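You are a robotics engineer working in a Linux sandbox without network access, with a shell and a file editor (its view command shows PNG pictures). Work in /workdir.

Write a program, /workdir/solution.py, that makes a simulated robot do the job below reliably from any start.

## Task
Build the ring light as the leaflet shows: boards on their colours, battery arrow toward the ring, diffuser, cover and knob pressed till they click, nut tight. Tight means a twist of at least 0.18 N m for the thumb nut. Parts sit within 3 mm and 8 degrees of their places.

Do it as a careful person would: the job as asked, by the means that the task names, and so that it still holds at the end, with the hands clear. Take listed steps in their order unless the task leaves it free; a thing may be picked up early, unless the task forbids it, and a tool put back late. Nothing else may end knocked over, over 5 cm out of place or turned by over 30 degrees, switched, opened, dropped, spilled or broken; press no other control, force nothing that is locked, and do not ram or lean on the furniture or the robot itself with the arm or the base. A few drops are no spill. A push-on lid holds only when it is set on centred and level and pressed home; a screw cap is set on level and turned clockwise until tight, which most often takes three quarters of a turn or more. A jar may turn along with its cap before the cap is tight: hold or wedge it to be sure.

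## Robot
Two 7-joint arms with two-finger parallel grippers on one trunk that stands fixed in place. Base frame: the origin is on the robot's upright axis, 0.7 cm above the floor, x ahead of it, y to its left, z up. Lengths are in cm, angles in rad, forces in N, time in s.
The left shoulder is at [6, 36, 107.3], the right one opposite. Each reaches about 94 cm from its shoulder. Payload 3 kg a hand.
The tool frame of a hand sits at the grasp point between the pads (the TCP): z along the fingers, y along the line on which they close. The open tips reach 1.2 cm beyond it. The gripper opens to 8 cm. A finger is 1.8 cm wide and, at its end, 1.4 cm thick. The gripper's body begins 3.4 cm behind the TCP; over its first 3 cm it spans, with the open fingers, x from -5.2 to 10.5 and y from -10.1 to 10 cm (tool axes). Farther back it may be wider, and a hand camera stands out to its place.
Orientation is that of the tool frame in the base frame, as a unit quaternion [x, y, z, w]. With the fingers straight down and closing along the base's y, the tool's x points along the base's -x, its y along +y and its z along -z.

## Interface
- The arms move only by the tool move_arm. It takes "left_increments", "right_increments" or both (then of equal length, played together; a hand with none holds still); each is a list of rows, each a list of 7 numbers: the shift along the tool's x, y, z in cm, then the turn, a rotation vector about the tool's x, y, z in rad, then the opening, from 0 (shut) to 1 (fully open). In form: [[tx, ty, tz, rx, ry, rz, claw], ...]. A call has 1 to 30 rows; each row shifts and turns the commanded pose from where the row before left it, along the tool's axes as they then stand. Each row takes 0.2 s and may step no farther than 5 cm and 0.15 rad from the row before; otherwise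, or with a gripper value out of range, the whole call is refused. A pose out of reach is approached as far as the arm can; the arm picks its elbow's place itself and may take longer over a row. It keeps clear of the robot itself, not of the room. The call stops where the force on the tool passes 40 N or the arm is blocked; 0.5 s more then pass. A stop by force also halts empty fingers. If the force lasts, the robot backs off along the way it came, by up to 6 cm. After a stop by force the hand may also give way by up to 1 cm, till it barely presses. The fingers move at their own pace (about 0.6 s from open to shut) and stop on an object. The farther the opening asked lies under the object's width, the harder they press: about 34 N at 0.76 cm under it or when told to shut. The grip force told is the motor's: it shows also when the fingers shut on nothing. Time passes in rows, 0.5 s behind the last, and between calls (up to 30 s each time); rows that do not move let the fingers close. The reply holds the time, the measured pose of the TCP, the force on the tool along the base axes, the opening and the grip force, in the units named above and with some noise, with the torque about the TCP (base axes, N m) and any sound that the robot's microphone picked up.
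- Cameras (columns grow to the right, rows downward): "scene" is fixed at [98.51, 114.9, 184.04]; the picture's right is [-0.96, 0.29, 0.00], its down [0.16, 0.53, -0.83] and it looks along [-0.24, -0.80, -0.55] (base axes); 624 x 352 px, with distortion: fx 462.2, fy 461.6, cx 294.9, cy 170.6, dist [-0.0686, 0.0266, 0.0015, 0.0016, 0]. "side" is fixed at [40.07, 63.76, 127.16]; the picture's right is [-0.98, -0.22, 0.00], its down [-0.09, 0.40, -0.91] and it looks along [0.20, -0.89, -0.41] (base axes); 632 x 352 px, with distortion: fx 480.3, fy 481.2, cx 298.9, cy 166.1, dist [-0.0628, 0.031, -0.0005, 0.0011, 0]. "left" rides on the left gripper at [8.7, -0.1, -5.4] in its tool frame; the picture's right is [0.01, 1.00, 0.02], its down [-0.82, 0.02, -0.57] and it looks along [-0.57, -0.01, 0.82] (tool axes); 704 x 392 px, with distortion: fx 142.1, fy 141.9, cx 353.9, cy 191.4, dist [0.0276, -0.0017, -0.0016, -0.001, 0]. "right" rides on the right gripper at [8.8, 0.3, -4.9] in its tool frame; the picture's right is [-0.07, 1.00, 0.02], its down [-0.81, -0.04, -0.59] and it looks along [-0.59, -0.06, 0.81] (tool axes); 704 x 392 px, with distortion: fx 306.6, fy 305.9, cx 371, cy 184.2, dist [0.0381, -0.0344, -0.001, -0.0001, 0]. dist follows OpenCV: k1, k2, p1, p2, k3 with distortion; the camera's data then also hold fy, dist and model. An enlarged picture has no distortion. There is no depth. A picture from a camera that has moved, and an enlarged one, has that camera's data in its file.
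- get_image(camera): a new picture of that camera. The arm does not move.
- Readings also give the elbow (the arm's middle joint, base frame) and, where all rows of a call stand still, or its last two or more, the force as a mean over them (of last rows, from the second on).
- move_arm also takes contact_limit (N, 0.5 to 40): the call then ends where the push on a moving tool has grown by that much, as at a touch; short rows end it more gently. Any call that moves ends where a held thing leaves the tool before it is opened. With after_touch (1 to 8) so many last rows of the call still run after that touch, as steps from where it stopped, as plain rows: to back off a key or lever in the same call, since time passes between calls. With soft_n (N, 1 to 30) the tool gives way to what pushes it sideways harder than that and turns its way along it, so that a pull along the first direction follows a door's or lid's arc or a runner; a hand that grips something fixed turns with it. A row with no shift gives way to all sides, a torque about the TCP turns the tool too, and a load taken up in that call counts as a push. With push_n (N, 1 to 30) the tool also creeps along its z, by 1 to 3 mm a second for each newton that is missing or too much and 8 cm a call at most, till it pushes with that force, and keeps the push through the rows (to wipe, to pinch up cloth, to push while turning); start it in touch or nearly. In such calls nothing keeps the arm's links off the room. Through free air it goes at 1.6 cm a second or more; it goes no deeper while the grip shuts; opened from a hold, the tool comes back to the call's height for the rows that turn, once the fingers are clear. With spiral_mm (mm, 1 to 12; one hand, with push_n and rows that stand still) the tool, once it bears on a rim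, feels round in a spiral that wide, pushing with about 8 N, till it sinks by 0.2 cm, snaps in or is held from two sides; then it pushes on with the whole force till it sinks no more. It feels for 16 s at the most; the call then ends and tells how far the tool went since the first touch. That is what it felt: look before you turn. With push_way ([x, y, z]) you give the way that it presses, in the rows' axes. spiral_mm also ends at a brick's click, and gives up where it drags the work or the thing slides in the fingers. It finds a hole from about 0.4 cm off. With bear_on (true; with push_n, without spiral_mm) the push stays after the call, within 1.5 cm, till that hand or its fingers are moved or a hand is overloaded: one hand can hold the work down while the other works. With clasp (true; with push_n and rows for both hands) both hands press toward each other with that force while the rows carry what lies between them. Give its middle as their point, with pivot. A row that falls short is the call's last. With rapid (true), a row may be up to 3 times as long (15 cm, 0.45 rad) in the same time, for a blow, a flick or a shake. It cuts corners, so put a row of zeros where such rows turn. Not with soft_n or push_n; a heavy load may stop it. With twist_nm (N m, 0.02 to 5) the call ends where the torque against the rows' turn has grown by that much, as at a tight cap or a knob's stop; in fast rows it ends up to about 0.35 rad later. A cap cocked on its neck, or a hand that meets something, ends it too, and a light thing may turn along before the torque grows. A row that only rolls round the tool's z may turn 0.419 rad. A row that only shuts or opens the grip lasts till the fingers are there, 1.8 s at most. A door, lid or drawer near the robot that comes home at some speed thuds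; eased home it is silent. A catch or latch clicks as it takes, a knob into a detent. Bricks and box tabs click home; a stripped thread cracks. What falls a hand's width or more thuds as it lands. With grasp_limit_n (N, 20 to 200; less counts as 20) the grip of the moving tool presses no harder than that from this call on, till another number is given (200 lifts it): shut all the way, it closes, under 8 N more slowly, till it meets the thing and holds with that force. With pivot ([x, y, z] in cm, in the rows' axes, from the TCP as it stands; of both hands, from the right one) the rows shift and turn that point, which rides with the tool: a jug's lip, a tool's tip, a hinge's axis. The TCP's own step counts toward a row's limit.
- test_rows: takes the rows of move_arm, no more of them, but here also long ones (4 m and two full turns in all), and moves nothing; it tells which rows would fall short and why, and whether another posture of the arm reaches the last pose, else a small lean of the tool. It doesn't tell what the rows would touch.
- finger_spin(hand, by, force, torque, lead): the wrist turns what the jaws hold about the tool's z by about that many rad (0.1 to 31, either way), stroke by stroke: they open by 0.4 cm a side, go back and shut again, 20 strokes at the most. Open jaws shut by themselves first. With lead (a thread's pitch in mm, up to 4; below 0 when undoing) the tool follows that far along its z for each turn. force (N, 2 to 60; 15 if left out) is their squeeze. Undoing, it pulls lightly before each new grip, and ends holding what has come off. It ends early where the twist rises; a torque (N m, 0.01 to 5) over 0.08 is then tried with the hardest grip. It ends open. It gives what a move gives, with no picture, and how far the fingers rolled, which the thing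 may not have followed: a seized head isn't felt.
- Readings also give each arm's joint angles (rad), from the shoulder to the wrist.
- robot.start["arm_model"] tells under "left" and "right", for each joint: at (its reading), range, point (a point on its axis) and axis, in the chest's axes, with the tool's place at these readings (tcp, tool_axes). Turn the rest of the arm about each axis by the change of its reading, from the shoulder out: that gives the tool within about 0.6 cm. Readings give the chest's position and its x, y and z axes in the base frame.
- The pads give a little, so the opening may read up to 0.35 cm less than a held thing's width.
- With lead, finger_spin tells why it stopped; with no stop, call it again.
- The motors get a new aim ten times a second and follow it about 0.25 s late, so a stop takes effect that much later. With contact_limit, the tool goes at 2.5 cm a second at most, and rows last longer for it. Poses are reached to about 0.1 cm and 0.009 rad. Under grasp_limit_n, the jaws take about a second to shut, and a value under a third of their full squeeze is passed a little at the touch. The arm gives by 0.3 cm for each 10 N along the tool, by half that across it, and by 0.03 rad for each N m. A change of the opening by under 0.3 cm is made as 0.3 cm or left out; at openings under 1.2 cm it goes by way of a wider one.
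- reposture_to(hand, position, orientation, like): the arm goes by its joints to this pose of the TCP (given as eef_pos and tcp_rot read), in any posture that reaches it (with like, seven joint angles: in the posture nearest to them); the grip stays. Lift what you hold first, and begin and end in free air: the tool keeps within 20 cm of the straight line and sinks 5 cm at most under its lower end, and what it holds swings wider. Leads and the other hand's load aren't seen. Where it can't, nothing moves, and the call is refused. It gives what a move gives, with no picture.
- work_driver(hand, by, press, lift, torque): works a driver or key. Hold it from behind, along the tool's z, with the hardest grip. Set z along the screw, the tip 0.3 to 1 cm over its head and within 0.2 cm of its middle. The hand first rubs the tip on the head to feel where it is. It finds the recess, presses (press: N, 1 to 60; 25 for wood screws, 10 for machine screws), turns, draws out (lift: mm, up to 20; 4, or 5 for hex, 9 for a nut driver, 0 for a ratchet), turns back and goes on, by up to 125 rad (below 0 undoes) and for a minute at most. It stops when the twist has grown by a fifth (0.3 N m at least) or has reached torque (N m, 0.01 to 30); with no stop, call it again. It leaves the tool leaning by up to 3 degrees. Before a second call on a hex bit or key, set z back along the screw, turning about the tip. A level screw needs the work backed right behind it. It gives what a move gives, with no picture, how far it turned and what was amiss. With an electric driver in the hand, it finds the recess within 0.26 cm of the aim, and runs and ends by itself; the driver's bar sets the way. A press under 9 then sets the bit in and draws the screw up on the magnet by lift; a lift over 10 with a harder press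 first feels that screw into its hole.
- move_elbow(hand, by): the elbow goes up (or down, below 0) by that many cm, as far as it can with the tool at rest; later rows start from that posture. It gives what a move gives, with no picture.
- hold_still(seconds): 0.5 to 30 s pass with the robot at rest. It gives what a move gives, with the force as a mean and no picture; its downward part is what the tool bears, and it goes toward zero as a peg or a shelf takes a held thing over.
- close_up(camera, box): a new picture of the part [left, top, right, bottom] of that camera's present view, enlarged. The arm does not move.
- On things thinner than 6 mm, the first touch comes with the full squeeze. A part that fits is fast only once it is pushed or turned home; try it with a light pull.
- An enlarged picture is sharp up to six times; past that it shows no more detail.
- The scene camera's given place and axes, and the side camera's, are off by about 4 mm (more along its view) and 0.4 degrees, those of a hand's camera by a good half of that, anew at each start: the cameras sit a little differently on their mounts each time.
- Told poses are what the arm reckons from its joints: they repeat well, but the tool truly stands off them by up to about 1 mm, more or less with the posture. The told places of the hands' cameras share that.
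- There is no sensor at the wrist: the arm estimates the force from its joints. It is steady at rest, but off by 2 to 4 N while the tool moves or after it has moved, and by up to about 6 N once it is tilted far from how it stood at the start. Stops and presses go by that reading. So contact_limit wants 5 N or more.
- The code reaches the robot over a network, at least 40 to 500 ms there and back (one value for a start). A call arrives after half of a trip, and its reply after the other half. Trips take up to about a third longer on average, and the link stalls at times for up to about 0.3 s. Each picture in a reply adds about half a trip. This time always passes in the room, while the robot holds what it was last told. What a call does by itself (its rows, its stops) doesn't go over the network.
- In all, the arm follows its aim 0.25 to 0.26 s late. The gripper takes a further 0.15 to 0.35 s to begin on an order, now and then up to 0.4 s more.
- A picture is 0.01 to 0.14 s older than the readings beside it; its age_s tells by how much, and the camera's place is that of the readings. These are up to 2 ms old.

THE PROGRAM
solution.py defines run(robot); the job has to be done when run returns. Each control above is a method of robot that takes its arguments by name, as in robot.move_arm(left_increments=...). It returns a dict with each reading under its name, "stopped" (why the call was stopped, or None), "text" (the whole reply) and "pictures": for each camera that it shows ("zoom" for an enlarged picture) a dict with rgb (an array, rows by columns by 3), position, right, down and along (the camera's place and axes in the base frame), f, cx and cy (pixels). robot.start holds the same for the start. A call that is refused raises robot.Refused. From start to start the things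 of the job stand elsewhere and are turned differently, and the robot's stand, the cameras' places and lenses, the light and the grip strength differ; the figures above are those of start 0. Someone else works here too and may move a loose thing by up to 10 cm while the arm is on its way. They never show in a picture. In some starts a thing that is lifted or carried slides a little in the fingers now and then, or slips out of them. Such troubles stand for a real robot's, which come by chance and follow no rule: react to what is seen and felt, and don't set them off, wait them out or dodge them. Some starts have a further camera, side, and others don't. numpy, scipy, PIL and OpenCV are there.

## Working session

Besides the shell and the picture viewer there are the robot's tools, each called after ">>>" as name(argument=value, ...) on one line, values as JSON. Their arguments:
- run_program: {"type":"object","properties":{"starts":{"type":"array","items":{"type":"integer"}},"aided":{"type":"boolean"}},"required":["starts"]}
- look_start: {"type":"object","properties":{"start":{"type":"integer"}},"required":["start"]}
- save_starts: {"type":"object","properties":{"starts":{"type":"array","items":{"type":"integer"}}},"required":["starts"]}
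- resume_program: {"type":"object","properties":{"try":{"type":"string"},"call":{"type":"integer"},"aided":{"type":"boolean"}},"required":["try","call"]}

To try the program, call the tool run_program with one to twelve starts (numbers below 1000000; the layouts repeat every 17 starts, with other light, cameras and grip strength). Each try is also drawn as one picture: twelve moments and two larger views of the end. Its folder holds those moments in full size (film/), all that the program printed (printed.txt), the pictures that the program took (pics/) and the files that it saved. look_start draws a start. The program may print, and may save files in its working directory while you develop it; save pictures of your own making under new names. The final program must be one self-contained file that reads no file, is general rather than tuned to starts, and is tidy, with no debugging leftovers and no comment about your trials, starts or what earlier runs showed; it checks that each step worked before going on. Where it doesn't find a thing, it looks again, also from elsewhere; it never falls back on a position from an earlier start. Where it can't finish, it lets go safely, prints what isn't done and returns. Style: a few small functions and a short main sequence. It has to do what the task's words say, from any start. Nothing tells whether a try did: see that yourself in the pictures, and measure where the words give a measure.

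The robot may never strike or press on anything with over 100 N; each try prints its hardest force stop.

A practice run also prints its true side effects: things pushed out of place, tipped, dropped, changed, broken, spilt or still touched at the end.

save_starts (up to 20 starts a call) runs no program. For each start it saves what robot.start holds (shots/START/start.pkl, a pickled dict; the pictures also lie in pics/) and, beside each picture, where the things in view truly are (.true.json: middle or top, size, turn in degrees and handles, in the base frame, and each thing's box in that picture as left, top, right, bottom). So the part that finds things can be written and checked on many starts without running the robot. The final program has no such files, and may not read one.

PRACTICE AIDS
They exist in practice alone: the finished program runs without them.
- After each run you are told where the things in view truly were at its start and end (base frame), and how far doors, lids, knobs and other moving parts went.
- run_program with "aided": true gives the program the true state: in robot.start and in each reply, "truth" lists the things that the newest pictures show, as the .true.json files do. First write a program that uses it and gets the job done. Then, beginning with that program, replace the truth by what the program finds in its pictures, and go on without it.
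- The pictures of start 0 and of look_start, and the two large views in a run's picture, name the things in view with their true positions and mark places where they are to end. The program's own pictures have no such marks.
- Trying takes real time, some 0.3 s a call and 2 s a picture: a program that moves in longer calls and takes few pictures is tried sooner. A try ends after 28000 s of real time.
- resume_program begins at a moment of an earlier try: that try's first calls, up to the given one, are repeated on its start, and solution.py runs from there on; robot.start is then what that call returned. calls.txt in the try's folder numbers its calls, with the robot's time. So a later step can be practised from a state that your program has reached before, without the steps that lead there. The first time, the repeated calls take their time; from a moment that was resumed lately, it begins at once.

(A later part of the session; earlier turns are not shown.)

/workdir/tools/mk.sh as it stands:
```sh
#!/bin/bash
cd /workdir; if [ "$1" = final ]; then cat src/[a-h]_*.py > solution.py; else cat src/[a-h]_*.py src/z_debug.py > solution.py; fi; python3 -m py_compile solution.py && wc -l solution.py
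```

```bash
cd /workdir && tools/mk.sh && wc -l src/*.py solution.py && cat src/a_shapes.py src/b_view.py src/c_arm.py
```

```text
1380 solution.py
   244 src/a_shapes.py
   241 src/b_view.py
   170 src/c_arm.py
    97 src/d_parts.py
   203 src/e_find.py
    79 src/f_plan.py
   166 src/g_work.py
    83 src/h_main.py
    22 src/x_exp1.py
   171 src/x_exp2.py
    12 src/x_exp3.py
    13 src/x_shim.py
    97 src/z_debug.py
  1380 solution.py
  2978 total
"""Builds the ring light with the right arm and its hand camera.

Every part is found by its colours, measured by fitting its edges in a close-up, carried to
its seat on the housing, measured again in the fingers, set in by touch and then checked.
Lengths are in cm and poses are 4x4 matrices in the base frame.
"""
import copy
import itertools
import re
from collections import namedtuple
from contextlib import suppress
from dataclasses import dataclass

import cv2
import numpy as np
from scipy import ndimage
from scipy.optimize import least_squares
from scipy.spatial.transform import Rotation

inv, norm = np.linalg.inv, np.linalg.norm


class Trouble(Exception):
    """A step did not go as planned."""


# ---------------------------------------------------------------- geometry

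def frame(x=0.0, y=0.0, z=0.0, yaw=0.0):
    """A level pose, turned by yaw degrees."""
    return motion([x, y, z, 0, 0, np.radians(yaw)])


def motion(step):
    """The pose (or poses) given by a shift and a rotation vector."""
    step = np.asarray(step, float)
    pose = np.zeros(step.shape[:-1] + (4, 4))
    pose[..., :3, :3] = Rotation.from_rotvec(step[..., 3:]).as_matrix()
    pose[..., :3, 3], pose[..., 3, 3] = step[..., :3], 1
    return pose


def step_of(pose):
    """The inverse of motion."""
    return np.r_[pose[:3, 3], Rotation.from_matrix(pose[:3, :3]).as_rotvec()]


def apply(pose, points):
    return np.asarray(points, float) @ pose[:3, :3].T + pose[:3, 3]


def sized(pose, scale):
    """The pose of a part that is scale times as large as its shape."""
    return pose @ np.diag([scale, scale, scale, 1])


def rigid(pose):
    return sized(pose, 1 / norm(pose[:3, 0]))


def levelled(pose):
    return frame(*pose[:3, 3], yaw_of(pose))


def raised(pose, height):
    return frame(z=height) @ pose


def distance(pose, other):
    return norm((pose - other)[:3, 3])


def yaw_of(pose):
    return np.degrees(np.arctan2(pose[1, 0], pose[0, 0]))


def tilt_of(pose):
    return np.degrees(np.arccos(np.clip(rigid(pose)[2, 2], -1, 1)))


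def wrap(angle, period=360):
    return (angle + period / 2) % period - period / 2


def rect(width, depth, x=0.0, y=0.0):
    return np.array([[-1, -1], [1, -1], [1, 1], [-1, 1]]) * [width / 2, depth / 2] + [x, y]


def arc(radius, x=0.0, y=0.0, start=0, end=357):
    angle = np.radians(np.linspace(start, end, abs(end - start) // 3 + 1))
    return radius * np.c_[np.cos(angle), np.sin(angle)] + [x, y]


def turned(outline, angle):
    return outline @ frame(yaw=angle)[:2, :2].T


def trace(line, spacing):
    """Evenly spaced points along a line of corners, each with a point just ahead of it."""
    way = np.r_[0, np.cumsum(norm(np.diff(line, axis=0), axis=1))]
    count = 4 * int(np.ceil(way[-1] / spacing / 4))
    at = (np.arange(count) + 0.5) * way[-1] / count
    return np.transpose([np.interp(at + lead, way, axis) for lead in (0, 0.01) for axis in line.T])


# ---------------------------------------------------------------- the kit, at its nominal size

class Shape:
    """A solid made of layers: (outline, height, colour, heights at which it shows an edge)."""
    CELL = 0.025

    def __init__(self, *layers, spacing=0.2):
        corners = np.vstack([layer[0] for layer in layers])
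        self.low, self.high = corners.min(0), corners.max(0)
        self.top = max(layer[1] for layer in layers)
        self.radius = norm(corners, axis=1).max()
        self.colour = layers[0][2]
        size = self.cell(self.high)[::-1] + 3
        self.heights, self.colours = np.zeros(size, np.float32), np.zeros(size, np.uint8)
        edges = []
        for outline, height, colour, levels in layers:
            cv2.fillPoly(self.heights, [self.cell(outline)], height)
            cv2.fillPoly(self.colours, [self.cell(outline)], colour)
            lines = [np.insert([*outline, outline[0]], 2, z, axis=1) for z in levels]
            if len(outline) == 4 and len(levels) == 2:
                lines += list(np.stack(lines, 1)[:4])
            for line in lines:
                trust = (0.3 if colour in (BLACK, MAT) else 1) * (1 if line[:, 2].max() > 0.1 else 0.3)
                edges.append(np.insert(trace(line, spacing), 6, trust, axis=1))
        self.heights = cv2.erode(self.heights, np.ones((3, 3)))
        edges = np.vstack(edges or [np.zeros((0, 7))])
        self.points, self.ahead, self.trust = edges[:, :3], edges[:, 3:6], edges[:, 6]

    def cell(self, xy):
        return np.round((xy - self.low) / self.CELL).astype(np.int32) + 2

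    def read(self, grid, xy):
        at = np.clip(self.cell(xy), 0, np.array(grid.shape[::-1]) - 1)
        return grid[at[..., 1], at[..., 0]]

    def grid(self, stride=1):
        """The points of the top side, at every stride-th cell."""
        heights = self.heights[::stride, ::stride]
        cells = np.dstack(np.indices(heights.shape)[::-1]) * stride - 2
        return np.dstack([cells * self.CELL + self.low, heights])

    def box(self, margin):
        """The corners of a box around it."""
        return list(itertools.product(*zip([*self.low - margin, 0], [*self.high + margin, self.top])))

    def surface(self, stride):
        points = self.grid(stride)
        return points[points[..., 2] > 0]

    def joined(self, other, pose, snug):
        """This solid with another one on it. Only a snug one's edges tell where both are."""
        both, xy = copy.copy(self), apply(inv(pose), self.grid())[..., :2]
        heights = other.read(other.heights, xy)
        both.heights = np.where(heights > 0, heights + np.float32(pose[2, 3]), self.heights)
        both.colours = np.where(heights > 0, other.read(other.colours, xy), self.colours)
        both.top = both.heights.max()
        if snug:
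            both.points = np.vstack([self.points, apply(pose, other.points)])
            both.ahead = np.vstack([self.ahead, apply(pose, other.ahead)])
            both.trust = np.r_[self.trust, other.trust]
        return both

    def hides(self, points, eye):
        """Which of the points lie behind this solid, seen from the eye (all in its frame)."""
        rays = eye - points
        rise = np.where(abs(rays[:, 2]) < 1e-6, 1e-6, rays[:, 2])
        ends = np.sort(np.clip((np.array([[0], [self.top]]) - points[:, 2]) / rise, 0, 1), 0)
        way = ends[0] + (ends[1] - ends[0]) * np.linspace(0.04, 1, 40)[:, None] ** 1.5
        probe = points + way[..., None] * rays
        z = probe[..., 2]
        return ((z > 0) & (z < self.read(self.heights, probe[..., :2]) - 0.01)).any(0)


MAT, BLACK, GREY, YELLOW, BLUE, PINK = range(6)
POCKET, TRAY, SHAFT, FLOOR, HUB = 8.5, 15.3, 21.2, 1.0, 1.4


def housing_shape():
    window = np.vstack([arc(6.4, start=10, end=170), arc(1.78, start=142, end=38)])
    body = np.vstack([arc(10.6, start=14, end=346), [[23.12, -2.5], [23.12, 2.5]]])
    return Shape(
        (body, FLOOR, BLACK, [0.1, FLOOR]),
        (arc(10.3), 1.87, BLACK, [1.87]), (arc(10.08), FLOOR, BLACK, []),
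        (arc(6.95), 1.87, BLACK, []), (arc(6.72), FLOOR, BLACK, [1.87]),
        *[(side * window, 0, MAT, [0.1, FLOOR]) for side in (1, -1)],
        (arc(1.78), HUB, BLACK, [HUB]), (rect(1, 1), 2.1, BLACK, []), (arc(0.3), 3.2, GREY, []),
        *[(turned(arc(0.8, POCKET), a), FLOOR, YELLOW if a % 180 else BLUE, [FLOOR])
          for a in range(0, 360, 90)],
        (rect(6.66, 4.22, TRAY), 1.95, BLACK, [1.95]), (rect(6.14, 3.76, TRAY), FLOOR, BLACK, []),
        *[(rect(1.2, 0.8, 13.03, y), FLOOR, YELLOW, [1.02]) for y in (-0.8, 0.8)],
        (arc(0.9, SHAFT), HUB, GREY, [HUB]), (arc(0.3, SHAFT), 2.4, GREY, []),
        spacing=0.3)


def board_shape(colour):
    plate = np.vstack([arc(9.92, start=-43, end=43), arc(7.08, start=43, end=-43)])
    lamps = [turned(rect(0.5, 0.5, r), side * a)
             for r in (7.8, 9.2) for a in (14, 22, 30, 38) for side in (1, -1)]
    return Shape((plate - [POCKET, 0], 0.3, colour, [0.3]),
                 *[(lamp - [POCKET, 0], 0.3, GREY, [0.35]) for lamp in lamps],
                 (rect(1.37, 1.77), 1.68, GREY, [0.31, 1.68]), spacing=0.26)


def battery_shape():
    label = [np.array([[-1.17, 0], [-0.45, -0.74], [-0.45, 0.74]]),
             rect(2.3, 1.46, 1.28), rect(1.4, 1.03, 1.01)]
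    return Shape((rect(5.9, 3.5), 2.05, GREY, [0, 2.05]),
                 *[(rect(1.3, 0.88, -2.17, y), 2.05, YELLOW, [2.11]) for y in (-0.79, 0.79)],
                 *[(mark, 2.05, GREY, [2.11]) for mark in label], spacing=0.15)


def cradle_shape():
    return Shape((rect(2.78, 9.16), 0.78, PINK, [0, 0.78]), (rect(1.06, 1.06), 0, PINK, [0.8]),
                 *[(rect(2.5, 0.3, 0, y), 3.7, BLACK, []) for y in (-3.9, 3.9)],
                 *[(rect(2.76, 0.56, 0, y), 3.96, PINK, [0.8, 3.96]) for y in (-4.29, 4.29)],
                 spacing=0.12)


def cap_shape(radius, height, colour):
    return Shape((arc(radius), height - 0.1, colour, [0.05, height - 0.1]),
                 (arc(radius - 0.1), height, colour, [height]), spacing=0.08)


HOUSING = housing_shape()
BOARDS = {colour: board_shape(colour) for colour in (YELLOW, BLUE)}
DIFFUSER = Shape((arc(10.6), 2.08, GREY, []), (arc(10.47), 2.2, GREY, [2.2]),
                 (arc(6.51), 2.08, GREY, [2.2]), (arc(6.4), 0, MAT, []))
BATTERY = battery_shape()
COVER = Shape((rect(7.17, 4.77), 2.48, BLACK, [0, 2.48]), spacing=0.12)
CRADLE = cradle_shape()
NUT = cap_shape(1.3, 1.5, YELLOW)
KNOB = cap_shape(1.1, 1.6, GREY)
LEAFLET = Shape((rect(2.5, 40.3, 1.25), 0.2, GREY, []), (rect(0, 38), 0.2, GREY, [0.25]))
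EASEL = Shape(*[(rect(0.5, 43, x + 0.25), 1.4 * x + 0.7, GREY, []) for x in np.arange(0, 19, 0.4)])
PALM = Shape((rect(5.2, 20), 4, GREY, []))
FINGER = Shape((np.array([[-0.1, 1.3], [1.55, 1.3], [1.55, -0.6], [2.8, -2.4], [2.8, -4],
                          [1.0, -4], [0.8, -0.8], [-0.1, -0.8]]), 2.0, BLACK, []))


# ---------------------------------------------------------------- measuring by edges

Fit = namedtuple("Fit", "pose quality matches")
Match = namedtuple("Match", "view points normals targets weights")


class View:
    """An undistorted picture with its camera's pose, and the solids that stand in its way.

    The edges of the solids in the foreground are blanked out.
    """

    def __init__(self, picture, mount, blockers=(), foreground=()):
        self.pose = camera_pose(picture) @ mount
        self.focal = picture["f"]
        self.centre = np.array([picture["cx"], picture["cy"]]) - 0.5
        self.blockers = list(blockers)
        self.rgb = cv2.GaussianBlur(np.float32(picture["rgb"]), (0, 0), 1.1)
        self.size = np.array(self.rgb.shape[1::-1])
        light = np.sqrt(cv2.blur(self.rgb.mean(2), (7, 7)) + 10)[..., None]
        gx, gy = (cv2.Sobel(self.rgb, -1, *order) / 8 / light for order in ((1, 0), (0, 1)))
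        self.tensor = np.dstack([(gx * gx).sum(2), (gx * gy).sum(2), (gy * gy).sum(2)])
        self.clear = np.ones(self.rgb.shape[:2], bool)
        for solid, place in foreground:
            self.clear &= ~self.silhouette(solid, place)
        self.tensor[~self.clear] = 0
        self.edges = [edge_strength(self.tensor, np.cos(a), np.sin(a))
                      for a in np.float32(np.arange(12) * np.pi / 12)]

    def project(self, points):
        local = apply(inv(self.pose), points)
        return self.centre + self.focal * local[..., :2] / np.maximum(local[..., 2:], 0.1)

    def silhouette(self, solid, place):
        """The pixels that a near solid covers, and a margin around them."""
        rays = (np.dstack(np.indices(self.size[::-1])[::-1])[2::4, 2::4] - self.centre) / self.focal
        camera, covered = inv(place) @ self.pose, False
        ways = np.insert(rays, 2, 1, axis=2) @ camera[:3, :3].T
        for height in np.arange(0.01, solid.top, 0.1):
            points = camera[:3, 3] + ways * (height - camera[2, 3]) / np.minimum(ways[..., 2:], -1e-3)
            covered |= solid.read(solid.heights, points[..., :2]) > height
        return cv2.resize(cv2.dilate(np.uint8(covered), np.ones((5, 5))), self.size) > 0

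    def shown(self, shape, pose):
        """The numbers of the shape's edge points that are in sight."""
        points = apply(pose, shape.points)
        pixels = self.project(points)
        seen = ((pixels > 3) & (pixels < self.size - 4)).all(-1)
        seen[seen] = self.clear[tuple(pixels[seen].astype(int).T[::-1])]
        for solid, place in self.blockers + [(shape, pose)]:
            back = inv(place)
            seen[seen] = ~solid.hides(apply(back, points[seen]), apply(back, self.pose[:3, 3]))
        return np.flatnonzero(seen)

    def outline(self, shape, poses, chosen):
        """Pixels and unit normals of the chosen edge points, at each of the poses."""
        axes, origin = np.swapaxes(poses[:, :3, :3], 1, 2), poses[:, None, :3, 3]
        pixels = self.project(shape.points[chosen] @ axes + origin)
        along = self.project(shape.ahead[chosen] @ axes + origin) - pixels
        return pixels, along[..., ::-1] * [1, -1] / (norm(along, axis=-1, keepdims=True) + 1e-9)

    def cover(self, shape, poses, chosen, reach):
        """How well the chosen points find edges within reach pixels, at each of the poses."""
        spread = np.ones((2 * int(reach / 2) + 1,) * 2)
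        maps = np.array([cv2.blur(cv2.dilate(m, spread), spread.shape) for m in self.edges])
        pixels, normals = self.outline(shape, poses, chosen)
        u, v = np.moveaxis(np.clip(np.round(pixels).astype(int), 0, self.size - 1), -1, 0)
        kind = np.round(np.arctan2(normals[..., 1], normals[..., 0]) * 12 / np.pi).astype(int)
        return maps[kind % 12, v, u] @ np.sqrt(shape.trust[chosen])

    def nearest_edges(self, pixels, normals, reach):
        """Distance, merit and strength of the best edge along each normal."""
        offsets, rows = np.arange(-14, 15), np.arange(len(pixels))
        tensor = sample(self.tensor, pixels[:, None] + offsets[:, None] * normals[:, None])
        profile = edge_strength(tensor, normals[:, :1], normals[:, 1:])
        before, here, after = profile[:, :-2], profile[:, 1:-1], profile[:, 2:]
        bend = np.maximum(2 * here - before - after, 1e-6)
        shifts = offsets[1:-1] + np.clip((after - before) / (2 * bend), -0.5, 0.5)
        merit = here * (here > before) * (here >= after) * np.exp(-(shifts.T / reach).T ** 2 / 2)
        return [values[rows, merit.argmax(1)] for values in (shifts, merit, here)]


def camera_pose(picture):
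    pose = np.eye(4)
    axes = np.column_stack([picture[name] for name in ("right", "down", "along")])
    pose[:3, :3], pose[:3, 3] = Rotation.from_matrix(axes).as_matrix(), picture["position"]
    return pose


def sample(image, pixels):
    return cv2.remap(image, np.float32(pixels), None, cv2.INTER_LINEAR)


def edge_strength(tensor, nx, ny):
    """How clearly (0 to 1) an edge runs across the direction nx, ny."""
    xx, xy, yy = np.moveaxis(tensor, -1, 0)
    across = np.maximum(nx * nx * xx + 2 * nx * ny * xy + ny * ny * yy, 0)
    contrast = np.maximum(np.sqrt(across) - np.sqrt(abs(xx + yy - across)) - 0.08, 0)
    return contrast / (contrast + 0.5)


def in_sight(views, shape, pose):
    sights = [(view, view.shown(shape, pose)) for view in views]
    return [(view, chosen) for view, chosen in sights if len(chosen) > 10]


def search(views, shape, placed, span):
    """The step within span at which the shape's edges best cover those of the pictures."""
    random, free = np.random.default_rng(0), np.count_nonzero(span)
    best, limit, travel = np.zeros((1, 6)), span, np.inf
    while free and travel > 4:
        steps = np.resize(best, (100 * free ** 2, 6))
        steps = np.vstack([best, steps + span * random.uniform(-1, 1, steps.shape)])
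        steps = np.clip(steps, -limit, limit)
        scores, travel = np.zeros(len(steps)), 0
        for view, chosen in in_sight(views, shape, placed(best[0])):
            chosen = random.permutation(chosen)[:160]
            pixels = view.outline(shape, placed(best[0] + np.eye(7, 6) * span), chosen)[0]
            travel = norm(pixels - pixels[-1], axis=2).mean(1).max()
            scores += view.cover(shape, placed(steps), chosen, travel * free / 14)
        best, span = steps[np.argsort(-scores)[:4 * free]], span * (0.2 + 0.07 * free)
    return best[0]


def fit(views, shape, pose, axes, span, slack=0.0):
    """Fits the shape's edges to the pictures.

    It may shift along and turn about the axes by span and, in the last fine steps, by slack.
    """
    def placed(steps):
        return axes @ motion(steps) @ inv(axes) @ pose

    step = search(views, shape, placed, np.array(span, float))
    prior = np.diag(1 / (np.maximum(span, slack) + 1e-6) ** 2)
    sights = in_sight(views, shape, placed(step))
    for width in (2.5, 2, 1.5, 1.2, 1, 1, 1):
        poses = placed(step + 1e-4 * np.eye(7, 6))
        stiffness, pull, matches, found, sought = prior, -prior @ step, [], 0, 1e-6
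        for view, chosen in sights:
            points, trust = shape.points[chosen], shape.trust[chosen]
            pixels, normals = view.outline(shape, poses, chosen)
            slopes = ((pixels[:-1] - pixels[-1]) * normals[-1]).sum(2) / 1e-4
            pixels, normals = pixels[-1], normals[-1]
            depth = norm(apply(poses[-1], points) - view.pose[:3, 3], axis=1)
            blur = np.hypot(0.9, 0.022 * view.focal / depth)
            shift, merit, strength = view.nearest_edges(pixels, normals, width * blur)
            weights = trust * merit * strength / blur ** 2
            stiffness, pull = stiffness + slopes * weights @ slopes.T, pull + slopes * weights @ shift
            found, sought = found + trust @ np.minimum(merit / 0.4, 1), sought + trust.sum()
            matches.append(Match(view, points, normals, pixels + shift[:, None] * normals, weights))
        step = step + np.linalg.solve(stiffness, pull)
    return Fit(placed(step), found / sought, matches)


def adjust(matches, pose):
    """The level pose and size of a thing, and the change of the camera's mount, that make
    the matches of several views agree."""
    def result(x):
        return sized(pose @ frame(*x[:4]), 1 + x[4]), motion(x[5:] * np.repeat([0.3, 0.005], 3))

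    def misses(x):
        place, mount = result(x)
        parts = [3 * x[5:]]
        for view, points, normals, targets, weights in matches:
            pixels = view.project(apply(view.pose @ inv(view.pose @ mount) @ place, points))
            parts.append(((pixels - targets) * normals).sum(1) * np.sqrt(weights))
        return np.concatenate(parts)

    return result(least_squares(misses, np.zeros(11)).x)


# ---------------------------------------------------------------- finding by colour

CORNER, EXTENT, CELL = np.array([35.0, -85.0]), np.array([80.0, 125.0]), 0.25
CHART = CORNER + CELL * np.dstack(np.indices((EXTENT / CELL).astype(int)))


def overhead(view, height):
    """The picture laid flat at a height: redness, blueness and brightness as logarithms.

    Places outside the picture, and in its lower part where the fingers are, are masked.
    """
    pixels = view.project(np.insert(CHART, 2, height, axis=2))
    limit = np.minimum(view.size - 2, view.centre + view.focal * np.array([9, 0.28]))
    unseen = ((pixels < 1) | (pixels > limit)).any(2)
    red, green, blue = np.moveaxis(np.log(sample(view.rgb, pixels) + 4), 2, 0)
    return np.ma.array([red - green, blue - green, np.maximum(red, green)], mask=[unseen] * 3)


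def usual_tint(views, height, where=True):
    """The median redness, blueness and brightness of some places."""
    return np.median(np.hstack([shades.data[:, where & ~shades.mask[0]]
                                for shades in (overhead(view, height) for view in views)]), 1)


def likeness(views, height, colour, tint):
    """How much (0 to 1) each place shows the colour, given the mat's tint."""
    maps = []
    for view in views:
        shades = overhead(view, height)
        mat = (np.hypot(shades[0] - tint[0], shades[1] - tint[1]) < 0.09).filled(False)
        ground = np.median(shades.data[:, mat], 1) if mat.sum() > 200 else tint
        red, blue, light = shades - ground[:, None, None]
        lit = np.clip((light + 1.1) / 0.4, 0, 1)
        maps.append(np.clip({MAT: (0.12 - np.hypot(red, blue)) / 0.05 * lit,
                             BLACK: (-light - 0.4) / 0.5,
                             GREY: np.minimum((red + blue - 0.07) / 0.12,
                                              (0.17 - abs(red - 0.12)) / 0.07).clip(0, 1) * lit,
                             YELLOW: (-blue - 0.15) / 0.3,
                             BLUE: (blue - red - 0.2) / 0.3,
                             PINK: np.minimum((red - 0.25) / 0.15, blue / 0.15)}[colour], 0, 1))
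    return np.float32(np.ma.mean(np.ma.array(maps), 0).filled(0))


def work_level(views):
    """The height at which the pictures, laid flat, agree best."""
    def agreement(height):
        details = []
        for shades in (overhead(view, height) for view in views):
            inner = cv2.erode(np.uint8(~shades.mask[2]), np.ones((17, 17)))
            fine, coarse = (cv2.GaussianBlur(shades.data[2], (0, 0), s) for s in (1, 3))
            details.append(inner * np.tanh(8 * (fine - coarse)))
        return sum((a * b).sum() for a, b in itertools.combinations(details, 2))

    return max(views[0].pose[2, 3] - np.arange(28, 56, 0.7), key=agreement)


def candidates(chart, shape, scale, turns, count):
    """(score, x, y, yaw) of the places where a chart of likeness best shows the shape."""
    reach = int((shape.radius * scale + 1.5) / CELL)
    offsets = (np.dstack(np.indices((2 * reach + 1,) * 2)) - reach) * CELL / scale
    scores = []
    for turn in turns:
        inside = np.float32(shape.read(shape.colours, turned(offsets, -turn)) == shape.colour)
        around = cv2.dilate(inside, cv2.getStructuringElement(cv2.MORPH_ELLIPSE, (11, 11))) - inside
        scores.append(cv2.filter2D(chart, -1, inside / inside.sum() - around / around.sum()))
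    best, turn = np.max(scores, 0), np.argmax(scores, 0)
    peaks = np.argwhere((best == ndimage.maximum_filter(best, 13)) & (best > 0.12))
    found = [(best[i, j], *CHART[i, j], turns[turn[i, j]]) for i, j in peaks]
    return sorted(found, reverse=True)[:count]



# ---------------------------------------------------------------- the arm

OPEN = 8.0


def hand(x, y, z, yaw, pitch=0.0):
    """A tool pose with the fingers down, leaning by pitch degrees toward the camera's side."""
    return frame(x, y, z, yaw) @ motion([0, 0, 0, 0, np.radians(180 + pitch), 0])


def hand_solids(tool, width):
    """The palm and both fingers as solids with their poses."""
    fingers = [[[0, 0, 1, -1], [side, 0, 0, side * width / 2], [0, 1, 0, 0], [0, 0, 0, 1]]
               for side in (1, -1)]
    return [(PALM, tool @ frame(z=-7.1))] + [(FINGER, tool @ finger) for finger in fingers]


def box_points(low, high, spacing):
    axes = [np.linspace(a, b, int((b - a) / spacing) + 2) for a, b in zip(low, high)]
    points = np.array(list(itertools.product(*axes)))
    return points[((points == low) | (points == high)).any(1)]


BODY = np.vstack([box_points([-2.6, -10.5, -4.5], [2.6, 10.5, -3.25], 0.7),
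                  box_points([-5.5, -2.1, -7.5], [10.9, 2.1, -3.25], 0.7),
                  box_points([-3.6, -10.6, -9], [3.6, 10.6, -4.5], 2),
                  box_points([-6, -6, -28], [6, 6, -9], 4)])
PAD = np.vstack([box_points([-0.92, 0, -0.6], [0.92, 1.42, 1.22], 0.4),
                 box_points([-1.05, 1, -3.4], [1.05, 2.75, -2], 0.6)])


def hand_points(opening):
    """Points on the outside of the hand, in the tool's frame."""
    pad = PAD + [0, opening / 2, 0]
    return np.vstack([BODY, pad, pad * [1, -1, 1]])


class Arm:
    """One arm. It keeps the last reading, and the pose and opening that it was last told."""

    def __init__(self, robot, side):
        self.robot, self.side, self.reading = robot, side, robot.start
        self.shoulder = np.add(robot.start["chest position"],
                               robot.start["arm_model"][side]["point"][1])
        self.lens = robot.start["pictures"][side]
        self.camera = inv(self.pose) @ camera_pose(self.lens)
        self.aim, self.opening, self.clicked = self.pose, OPEN, False
        self.unloaded = self.read("ft_force")

    def read(self, name):
        return np.array(self.reading[f"{self.side}_{name}"])

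    @property
    def pose(self):
        return motion([*self.read("eef_pos"), *Rotation.from_quat(self.read("tcp_rot")).as_rotvec()])

    @property
    def width(self):
        return self.read("gripper_width")

    def bearing(self, pose):
        x, y, _ = pose[:3, 3] - self.shoulder
        return np.degrees(np.arctan2(y, x))

    def twist(self, pose):
        """How many degrees the wrist stands from the middle of its range at this pose."""
        return wrap(np.degrees(np.arctan2(-pose[0, 1], pose[1, 1])) - self.bearing(pose) - 45)

    def stretch(self, pose):
        """How far the wrist is from the shoulder at this pose."""
        x, y, z = (self.shoulder - pose[:3, 3]) @ pose[:3, :3]
        return np.hypot(np.hypot(x, y) - 8.8, z + 20.7)

    def strain(self, pose):
        """How near a pose is to the arm's limits; infinite beyond them."""
        stretch, twist = self.stretch(pose), abs(self.twist(pose))
        if stretch > 70.8 or twist > 156:
            return np.inf
        return max(0, stretch - 67) / 2 + (twist / 140) ** 4

    def line(self, start, goal, stride):
        """Poses from start to goal, turning the way that the wrist allows."""
        ends = []
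        for pose in (start, goal):
            level = [*pose[:3, 3], self.twist(pose) + self.bearing(pose) + 45]
            ends.append(np.r_[level, step_of(inv(hand(*level)) @ pose)])
        way = ends[1] - ends[0]
        turn = np.radians(abs(way[3])) + norm(way[7:])
        count = int(max(norm(way[:3]) / stride, turn / min(0.14, stride))) + 1
        return [hand(*at[:4]) @ motion(at[4:]) for at in np.linspace(*ends, count + 1)[1:]]

    def path(self, goals, stride):
        """Poses from where it was last told to be through all the goals."""
        poses = [self.aim]
        for goal in goals:
            poses += self.line(poses[-1], goal, stride)
        return poses

    def move(self, *goals, stride=4.0, **options):
        """Goes through the goals in straight lines; tells why it stopped early, if it did."""
        poses = self.path(goals, stride)
        rows = [[*step_of(inv(a) @ b).tolist(), self.opening / OPEN]
                for a, b in zip(poses, poses[1:])]
        for first in range(0, len(rows), 30):
            options[f"{self.side}_increments"] = rows[first:first + 30]
            self.reading = self.robot.move_arm(**options)
            self.clicked |= bool(re.search("heard:.*(snap|click)", self.reading["text"]))
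            if self.reading["stopped"]:
                self.aim = self.pose
                return self.reading["stopped"]
        self.aim = poses[-1]
        return None

    def reach(self, *goals, **options):
        """A move through free air, which has to arrive."""
        stopped, miss = self.move(*goals, **options), distance(goals[-1], self.pose)
        if miss > 0.3:
            self.aim = self.pose
        if stopped or miss > 1:
            raise Trouble(stopped or "the arm fell short")

    def shift(self, way, **options):
        return self.move(frame(*way) @ self.aim, **options)

    def settle(self, goal, point=(0, 0, 0)):
        """Brings a point of the tool exactly to where the goal has it, against joint friction."""
        self.reach(goal, stride=1.5)
        for _ in range(5):
            miss = apply(goal, point) - apply(self.pose, point)
            if norm(miss * [1, 1, 0.3]) < 0.035:
                break
            self.shift(0.7 * miss)

    def bear(self, force):
        """Creeps up or down till it presses with this force, giving way to the sides."""
        for _ in range(20):
            load = self.read("ft_force") - self.unloaded - [0, 0, force]
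            sideways = load[:2] - np.clip(load[:2], -3, 3)
            if abs(load[2]) < 1.5 or self.shift([*0.01 * sideways, 0.035 * max(load[2], -8)]):
                break

    def touch_down(self, force):
        """Comes down from just above something till it presses on it with this force."""
        self.shift([0, 0, -0.25])
        self.unloaded = self.read("ft_force")
        self.bear(force)

    def ease(self):
        """Takes the load off the tool where it stands."""
        for _ in range(4):
            load = self.read("ft_force") - self.unloaded
            if load[2] > 2:
                self.shift(load * [0.01, 0.01, 0.035])
        self.aim = self.pose

    def grip(self, opening):
        self.opening = float(np.clip(opening, 0, OPEN))
        self.move(self.aim)

    def picture(self, points):
        """A close-up of the region that holds the points, as far as the camera sees it."""
        local = apply(inv(self.pose @ self.camera), points)
        rays = local[:, :2] / np.maximum(local[:, 2:], 0.5)
        lens, size = self.lens, np.array(self.lens["rgb"].shape[1::-1])
        pixels = np.clip(rays, [-1.1, -0.65], [1.1, 0.95]) * lens["f"] + [lens["cx"], lens["cy"]]
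        low = np.clip(pixels.min(0), 0, size - 40)
        box = [int(edge) for edge in (*low, *np.clip(pixels.max(0), low + 30, size))]
        return self.robot.close_up(camera=self.side, box=box)["pictures"]["zoom"]
```

```bash
cd /workdir && cat src/d_parts.py src/e_find.py
```

```text
# ---------------------------------------------------------------- what is known of the work place

# A way to hold a part: the pose of the fingertips in its frame, its width there, and how poor a
# hold it is. One of MAKESHIFT or more serves only to bring the part to a better place.
Hold = namedtuple("Hold", "tips width cost")
ROUND, MAKESHIFT = 15, 5


@dataclass(eq=False)
class Part:
    name: str
    shape: Shape
    seats: list = ()     # its places in the housing's frame
    holds: list = ()
    period: int = 360    # the turn after which it looks the same
    entry: float = 1.0   # how far above its seat it can first meet the housing
    rest: float = 0.45   # how far above its seat it may stand once it is set in
    fasten: object = None
    pose: np.ndarray = None

    def leeway(self, shift, rise, tilt, turn):
        """A span for fitting it; a round part has no turn to find."""
        return [shift, shift, rise, tilt, tilt, turn * (self.period > ROUND)]


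class Bench:
    """The working arm, the things in front of it, and what it holds."""

    def __init__(self, robot, parts):
        self.arm, self.mount = Arm(robot, "right"), np.eye(4)
        self.housing, self.easel, self.loose = Part("housing", HOUSING), Part("easel", EASEL), parts
        self.level, self.scale, self.counter = 0.0, 1.0, np.inf
        self.mat, self.tint = np.ones(CHART.shape[:2], bool), None
        self.held = self.grip = self.taken_from = None

    def solids(self, but=None):
        if self.held:
            self.held.pose = self.arm.pose @ self.grip
        return [(part.shape, part.pose) for part in [self.housing, self.easel, *self.loose]
                if part is not but and part.pose is not None]

    def look(self, points, part=None):
        """A view of the points, in which everything but the part may be in the way."""
        blockers = hand_solids(self.arm.pose, self.arm.width) + (self.solids(part) if part else [])
        load = [(self.held.shape, self.held.pose)] if self.held not in (None, part) else []
        return View(self.arm.picture(points), self.mount, blockers, load)


class Relief:
    """The height of all that stands on and beside the bench, widened by a margin."""
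    CELL = 0.1

    def __init__(self, bench, margin, but=None):
        floor = min(bench.level, but.pose[2, 3]) if but else bench.level
        self.heights = np.full((EXTENT / self.CELL).astype(int), floor, np.float32)
        self.heights[:, self.cell(np.array([0, bench.counter]))[1] + 1:] += 30
        for shape, pose in bench.solids(but):
            points = apply(pose, shape.surface(3))
            np.maximum.at(self.heights, self.cell(points), np.float32(points[:, 2]))
        brush = cv2.getStructuringElement(cv2.MORPH_ELLIPSE, (2 * round(margin / self.CELL) + 1,) * 2)
        self.heights = cv2.dilate(self.heights, brush)

    def cell(self, points):
        at = np.clip((points[..., :2] - CORNER) / self.CELL, 0, np.array(self.heights.shape) - 1)
        return at[..., 0].astype(int), at[..., 1].astype(int)

    def height(self, points):
        return self.heights[self.cell(points)]

    def gap(self, pose, points):
        points = apply(pose, points)
        return (points[:, 2] - self.height(points)).min()


def travel(bench, goal):
    """Goes to a goal on a low way that keeps the hand and its load clear of everything."""
    arm, relief, stride = bench.arm, Relief(bench, 1.0, bench.held), 1.5 if bench.held else 4
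    cloud = np.vstack([hand_points(arm.width), hand_points(arm.opening)])
    if bench.held:
        cloud = np.vstack([cloud, apply(bench.grip, bench.held.shape.surface(16) * [1, 1, 0])])

    def route(radius):
        ways = [(pose[:3, 3] - arm.shoulder)[:2] for pose in (arm.aim, goal)]
        inward = [frame(*way * min(0, radius / norm(way) - 1)) for way in ways]
        path = np.array(arm.path([inward[0] @ arm.aim, inward[1] @ goal, goal], 0.8 * stride))
        lowest = np.array([pose[2, 3] + 0.7 * stride - relief.gap(pose, cloud) for pose in path])
        apart = abs(np.subtract(*np.indices((len(path),) * 2)))
        lowest = (lowest - 0.8 * np.maximum(apart - 1, 0)).max(1)
        path[:, 2, 3] = lowest if bench.held else np.maximum(lowest, path[:, 2, 3])
        return len(path) + 3 * path[:, 2, 3].max() + 50 * max(71, *map(arm.stretch, path)), path

    path = min(map(route, (99, 74, 66, 58)), key=lambda option: option[0])[1]
    for leg in (path[:1], path[1:], [goal]):
        if not np.allclose(arm.aim, leg[-1]):
            arm.reach(*leg, stride=stride)


# ---------------------------------------------------------------- finding and measuring the things

SURE = 0.5
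STANDS = (0, -18, 12)


def survey(bench, stand):
    """Wide pictures of the whole work place, from stations turned about the shoulder by stand."""
    arm, views = bench.arm, []
    arm.opening = OPEN
    for bearing, pitch in ((-12, 14), (28, 14), (32, 0), (10, 0), (-14, 0)):
        travel(bench, frame(*arm.shoulder, stand + bearing) @ hand(60 - 0.3 * pitch, 0, 5, 0, pitch))
        views.append(bench.look(apply(arm.pose @ arm.camera, [[-0.8, -0.6, 1], [0.8, 0.3, 1]])))
    return views


def look_from(bench, part, pose, yaw, pitch=0, aside=0):
    """A view of the part at this pose, with the hand turned and, as near as it can, leaning so."""
    arm, relief = bench.arm, Relief(bench, 1.0)
    corners = apply(pose, part.shape.box(2))
    away = 15 + 0.38 * norm(corners[0] - corners[-1])
    arm.opening = OPEN
    for lean in sorted(range(-45, 61, 3), key=lambda lean: abs(lean - pitch)):
        tool = hand(0, 0, 0, yaw, lean)
        target = apply(tool @ arm.camera, [aside, -0.14 * away, away])
        tool = frame(*corners.mean(0) - target) @ tool
        if arm.strain(tool) < np.inf and relief.gap(tool, hand_points(OPEN)) > 1:
            travel(bench, tool)
            return [bench.look(corners, part)]
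    return []


def best_fit(views, shape, poses, span):
    fits = [fit(views, shape, pose, rigid(pose), span) for pose in poses]
    return max(fits, key=lambda found: found.quality, default=Fit(None, 0, []))


def sightings(bench, views, part, lifts=(0,)):
    """Poses at which the views show the part's colour and outline, the likeliest first."""
    shape, found, poses = part.shape, [], []
    face = np.median(shape.heights[shape.colours == shape.colour]) * bench.scale
    heights = (0.2 * face, face) if shape is COVER else (face,)
    claimed = Relief(bench, 0).height(CHART) > bench.level + 9
    claimed |= norm(CHART - bench.arm.shoulder[:2], axis=2) > 98
    for other, pose in bench.solids(part):
        places = apply(inv(pose), np.insert(CHART, 2, pose[2, 3], axis=2))[..., :2]
        claimed |= other.read(other.colours, places) == shape.colour
    for lift in lifts:
        chart = np.min([likeness(views, bench.level + lift + height, shape.colour, bench.tint)
                        for height in heights], 0)
        chart[ndimage.binary_dilation(claimed, iterations=2)] = 0
        chart[~bench.mat] *= 0.6
        found += [(score, x, y, bench.level + lift, yaw) for score, x, y, yaw in
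                  candidates(chart, shape, bench.scale, range(0, part.period, 5), 4)]
    for _, *place in sorted(found, reverse=True):
        if all(norm(pose[:2, 3] - place[:2]) > 2 for pose in poses):
            poses.append(sized(frame(*place), bench.scale))
    return poses[:4]


def take_stock(bench, views):
    """Notes where the loose parts lie, as far as wide views tell."""
    for part in bench.loose:
        span = part.leeway(1, 0.3, 0, 0.15)
        if part.pose is None or best_fit(views, part.shape, [part.pose], span).quality < SURE:
            fits = (best_fit(views, part.shape, [guess], span) for guess in sightings(bench, views, part))
            part.pose = next((found.pose for found in fits if found.quality > 0.8 * SURE), part.pose)


def examine(bench, part, guess):
    """Measures the part from two sides, as guessed, turned or aslant; tells if it is there."""
    views = [view for turn in (-40, 45)
             for view in look_from(bench, part, guess, bench.arm.bearing(guess) + turn)]
    ends = [guess, guess @ frame(yaw=180)] if part.shape is BATTERY else [guess]
    found = best_fit(views, part.shape, ends, part.leeway(1, 0.4, 0, 0.15))
    turns = [guess @ frame(yaw=turn) for turn in range(0, part.period, 30)]
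    for starts, leeway in ((turns, (1.8, 0.4, 0, 0.3)), (ends, (1.2, 1.2, 0.4, 0.25))):
        if 0.2 < found.quality < 0.85 and part is not bench.housing:
            other = best_fit(views, part.shape, starts + [found.pose], part.leeway(*leeway))
            found = other if other.quality > found.quality + 0.06 else found
    if found.quality > 1.15 * SURE:
        part.pose, (x, y, z) = found.pose, found.pose[:3, 3]
        if abs(z - bench.level) < 0.3 and tilt_of(part.pose) < 3:
            part.pose = sized(frame(x, y, bench.level, yaw_of(part.pose)), bench.scale)
    return found.quality > 1.15 * SURE


def locate(bench, part):
    """Measures the part where it was last; failing that, looks for it from several stands."""
    if part.pose is not None and examine(bench, part, part.pose):
        return
    for stand in STANDS:
        views = survey(bench, stand)
        take_stock(bench, views)
        if any(examine(bench, part, guess) for guess in sightings(bench, views, part, (0, 1.2, 2.4))):
            return
    raise Trouble(f"the {part.name} is not to be seen")


def least_shift(view, shape, pose, axes, spans):
    """The fit within the first span, or within a later and wider one if that is clearly better."""
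    best = Fit(pose, 0, [])
    for span in spans:
        found = fit([view], shape, pose, axes, span)
        best = found if found.quality > best.quality + 0.06 else best
    return best


def track(bench, part, views, spot=None):
    """Adds a close view of the part (or of a spot on it) to the views, and refines its pose."""
    axes = rigid(part.pose if spot is None else part.pose @ spot)
    around = part.shape.box(1.2) if spot is None else np.insert(arc(9), 2, 0, axis=1)
    views.append(bench.look(apply(axes, around), part))
    spans = np.outer([0.1, 0.5], part.leeway(1, 0, 0, 0.07))
    found = least_shift(views[-1], part.shape, part.pose, axes, spans)
    if found.quality < (0.55 if bench.held else 0.9) * SURE:
        raise Trouble(f"the {part.name} is no longer where it was")
    part.pose = fit(views, part.shape, found.pose, axes, spans[0]).pose


def check_grip(bench):
    """Makes sure that the part is still held, and measures how far it has slid."""
    arm, part = bench.arm, bench.held
    before = arm.pose @ bench.grip
    view = bench.look(apply(before, part.shape.box(1.5)), part)
    slides = np.outer([0, 0.1, 0.3, 0.9], [1, 0.3, 1, 0, 0.3, 0])
    found = least_shift(view, part.shape, before, arm.pose, slides)
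    if found.quality < SURE or arm.width < 0.4:
        raise Trouble(f"the {part.name} has slipped")
    bench.grip = inv(arm.pose) @ found.pose


def find_housing(bench, views):
    """Finds the bench's level, and the housing and its size, in wide views."""
    bench.level = work_level(views) - 0.6
    bench.tint = usual_tint(views, bench.level)
    guesses = [sized(guess, scale) for guess in sightings(bench, views, bench.housing)[:2]
               for scale in np.arange(0.9, 1.11, 0.025)]
    found = best_fit(views, HOUSING, guesses, bench.housing.leeway(1.2, 1, 0, 0.08))
    if found.quality > 0.7 * SURE:
        bench.housing.pose = found.pose
    return found.quality > 0.7 * SURE


def find_surroundings(bench, views):
    """Finds the mat, the leaflet that leans at its back and the counter on its left."""
    radius = norm(CHART - bench.housing.pose[:2, 3], axis=2)
    bench.tint = usual_tint(views, bench.level, abs(abs(radius - POCKET) - 4.5) < 1)
    green, paper = (likeness(views, bench.level, colour, bench.tint) for colour in (MAT, GREY))
    patches = ndimage.label(ndimage.binary_opening(green > 0.6, iterations=2))[0]
    bare = patches == np.bincount(patches[patches > 0]).argmax()
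    corners = cv2.boxPoints(cv2.minAreaRect(cv2.findNonZero(np.uint8(bare))))
    bench.mat = cv2.fillPoly(np.uint8(bare), [np.int32(corners)], 1) > 0
    bench.counter = CHART[bare][:, 1].max() + 3.5
    border = paper * ~bare * np.roll(bare, 10, axis=0)
    feet = [frame(x, y, bench.level, yaw)
            for _, x, y, yaw in candidates(border, LEAFLET, 1, range(-30, 31), 1)]
    bench.easel.pose = best_fit(views, LEAFLET, feet, [1, 0, 0, 0, 0, 0.03]).pose


def calibrate(bench):
    """Looks at the housing from all round to learn its size and how the camera truly sits."""
    housing = bench.housing
    views = [view for stand in ((0, 0, 14), (0, 0, -14), (-80, 12, 0), (90, 12, 8), (180, 42, 0))
             for view in look_from(bench, housing, housing.pose, *stand)]
    for reach in (1, 0.2, 0.1):
        matches = [match for view in views for match in fit(
            [view], HOUSING, housing.pose, rigid(housing.pose),
            housing.leeway(reach, reach, 0, reach / 25), housing.leeway(1, 1, 0.02, 0.04)).matches]
        housing.pose, change = adjust(matches, housing.pose)
        bench.mount = bench.mount @ change
        for view in views:
            view.pose = view.pose @ change
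    bench.level, bench.scale = housing.pose[2, 3], norm(housing.pose[:3, 0])
    return views


def read_pockets(bench, views):
    """Gives the boards of each colour the two pockets whose dots show it."""
    pockets = [frame(yaw=turn) @ frame(POCKET, 0, FLOOR) for turn in range(0, 360, 90)]
    for colour, shape in BOARDS.items():
        chart = likeness(views, bench.level + FLOOR, colour, bench.tint)
        pockets.sort(key=lambda pocket: chart[
            norm(CHART - (bench.housing.pose @ pocket)[:2, 3], axis=2) < 0.6].mean())
        free = pockets[2:]
        for part in bench.loose:
            if part.shape is shape:
                part.seats = free


def set_up(bench):
    for stand in STANDS:
        views = survey(bench, stand)
        if find_housing(bench, views):
            find_surroundings(bench, views)
            read_pockets(bench, calibrate(bench))
            for view in views:
                view.pose = view.pose @ bench.mount
            take_stock(bench, views)
            return
    raise Trouble("the housing is not to be seen")
```

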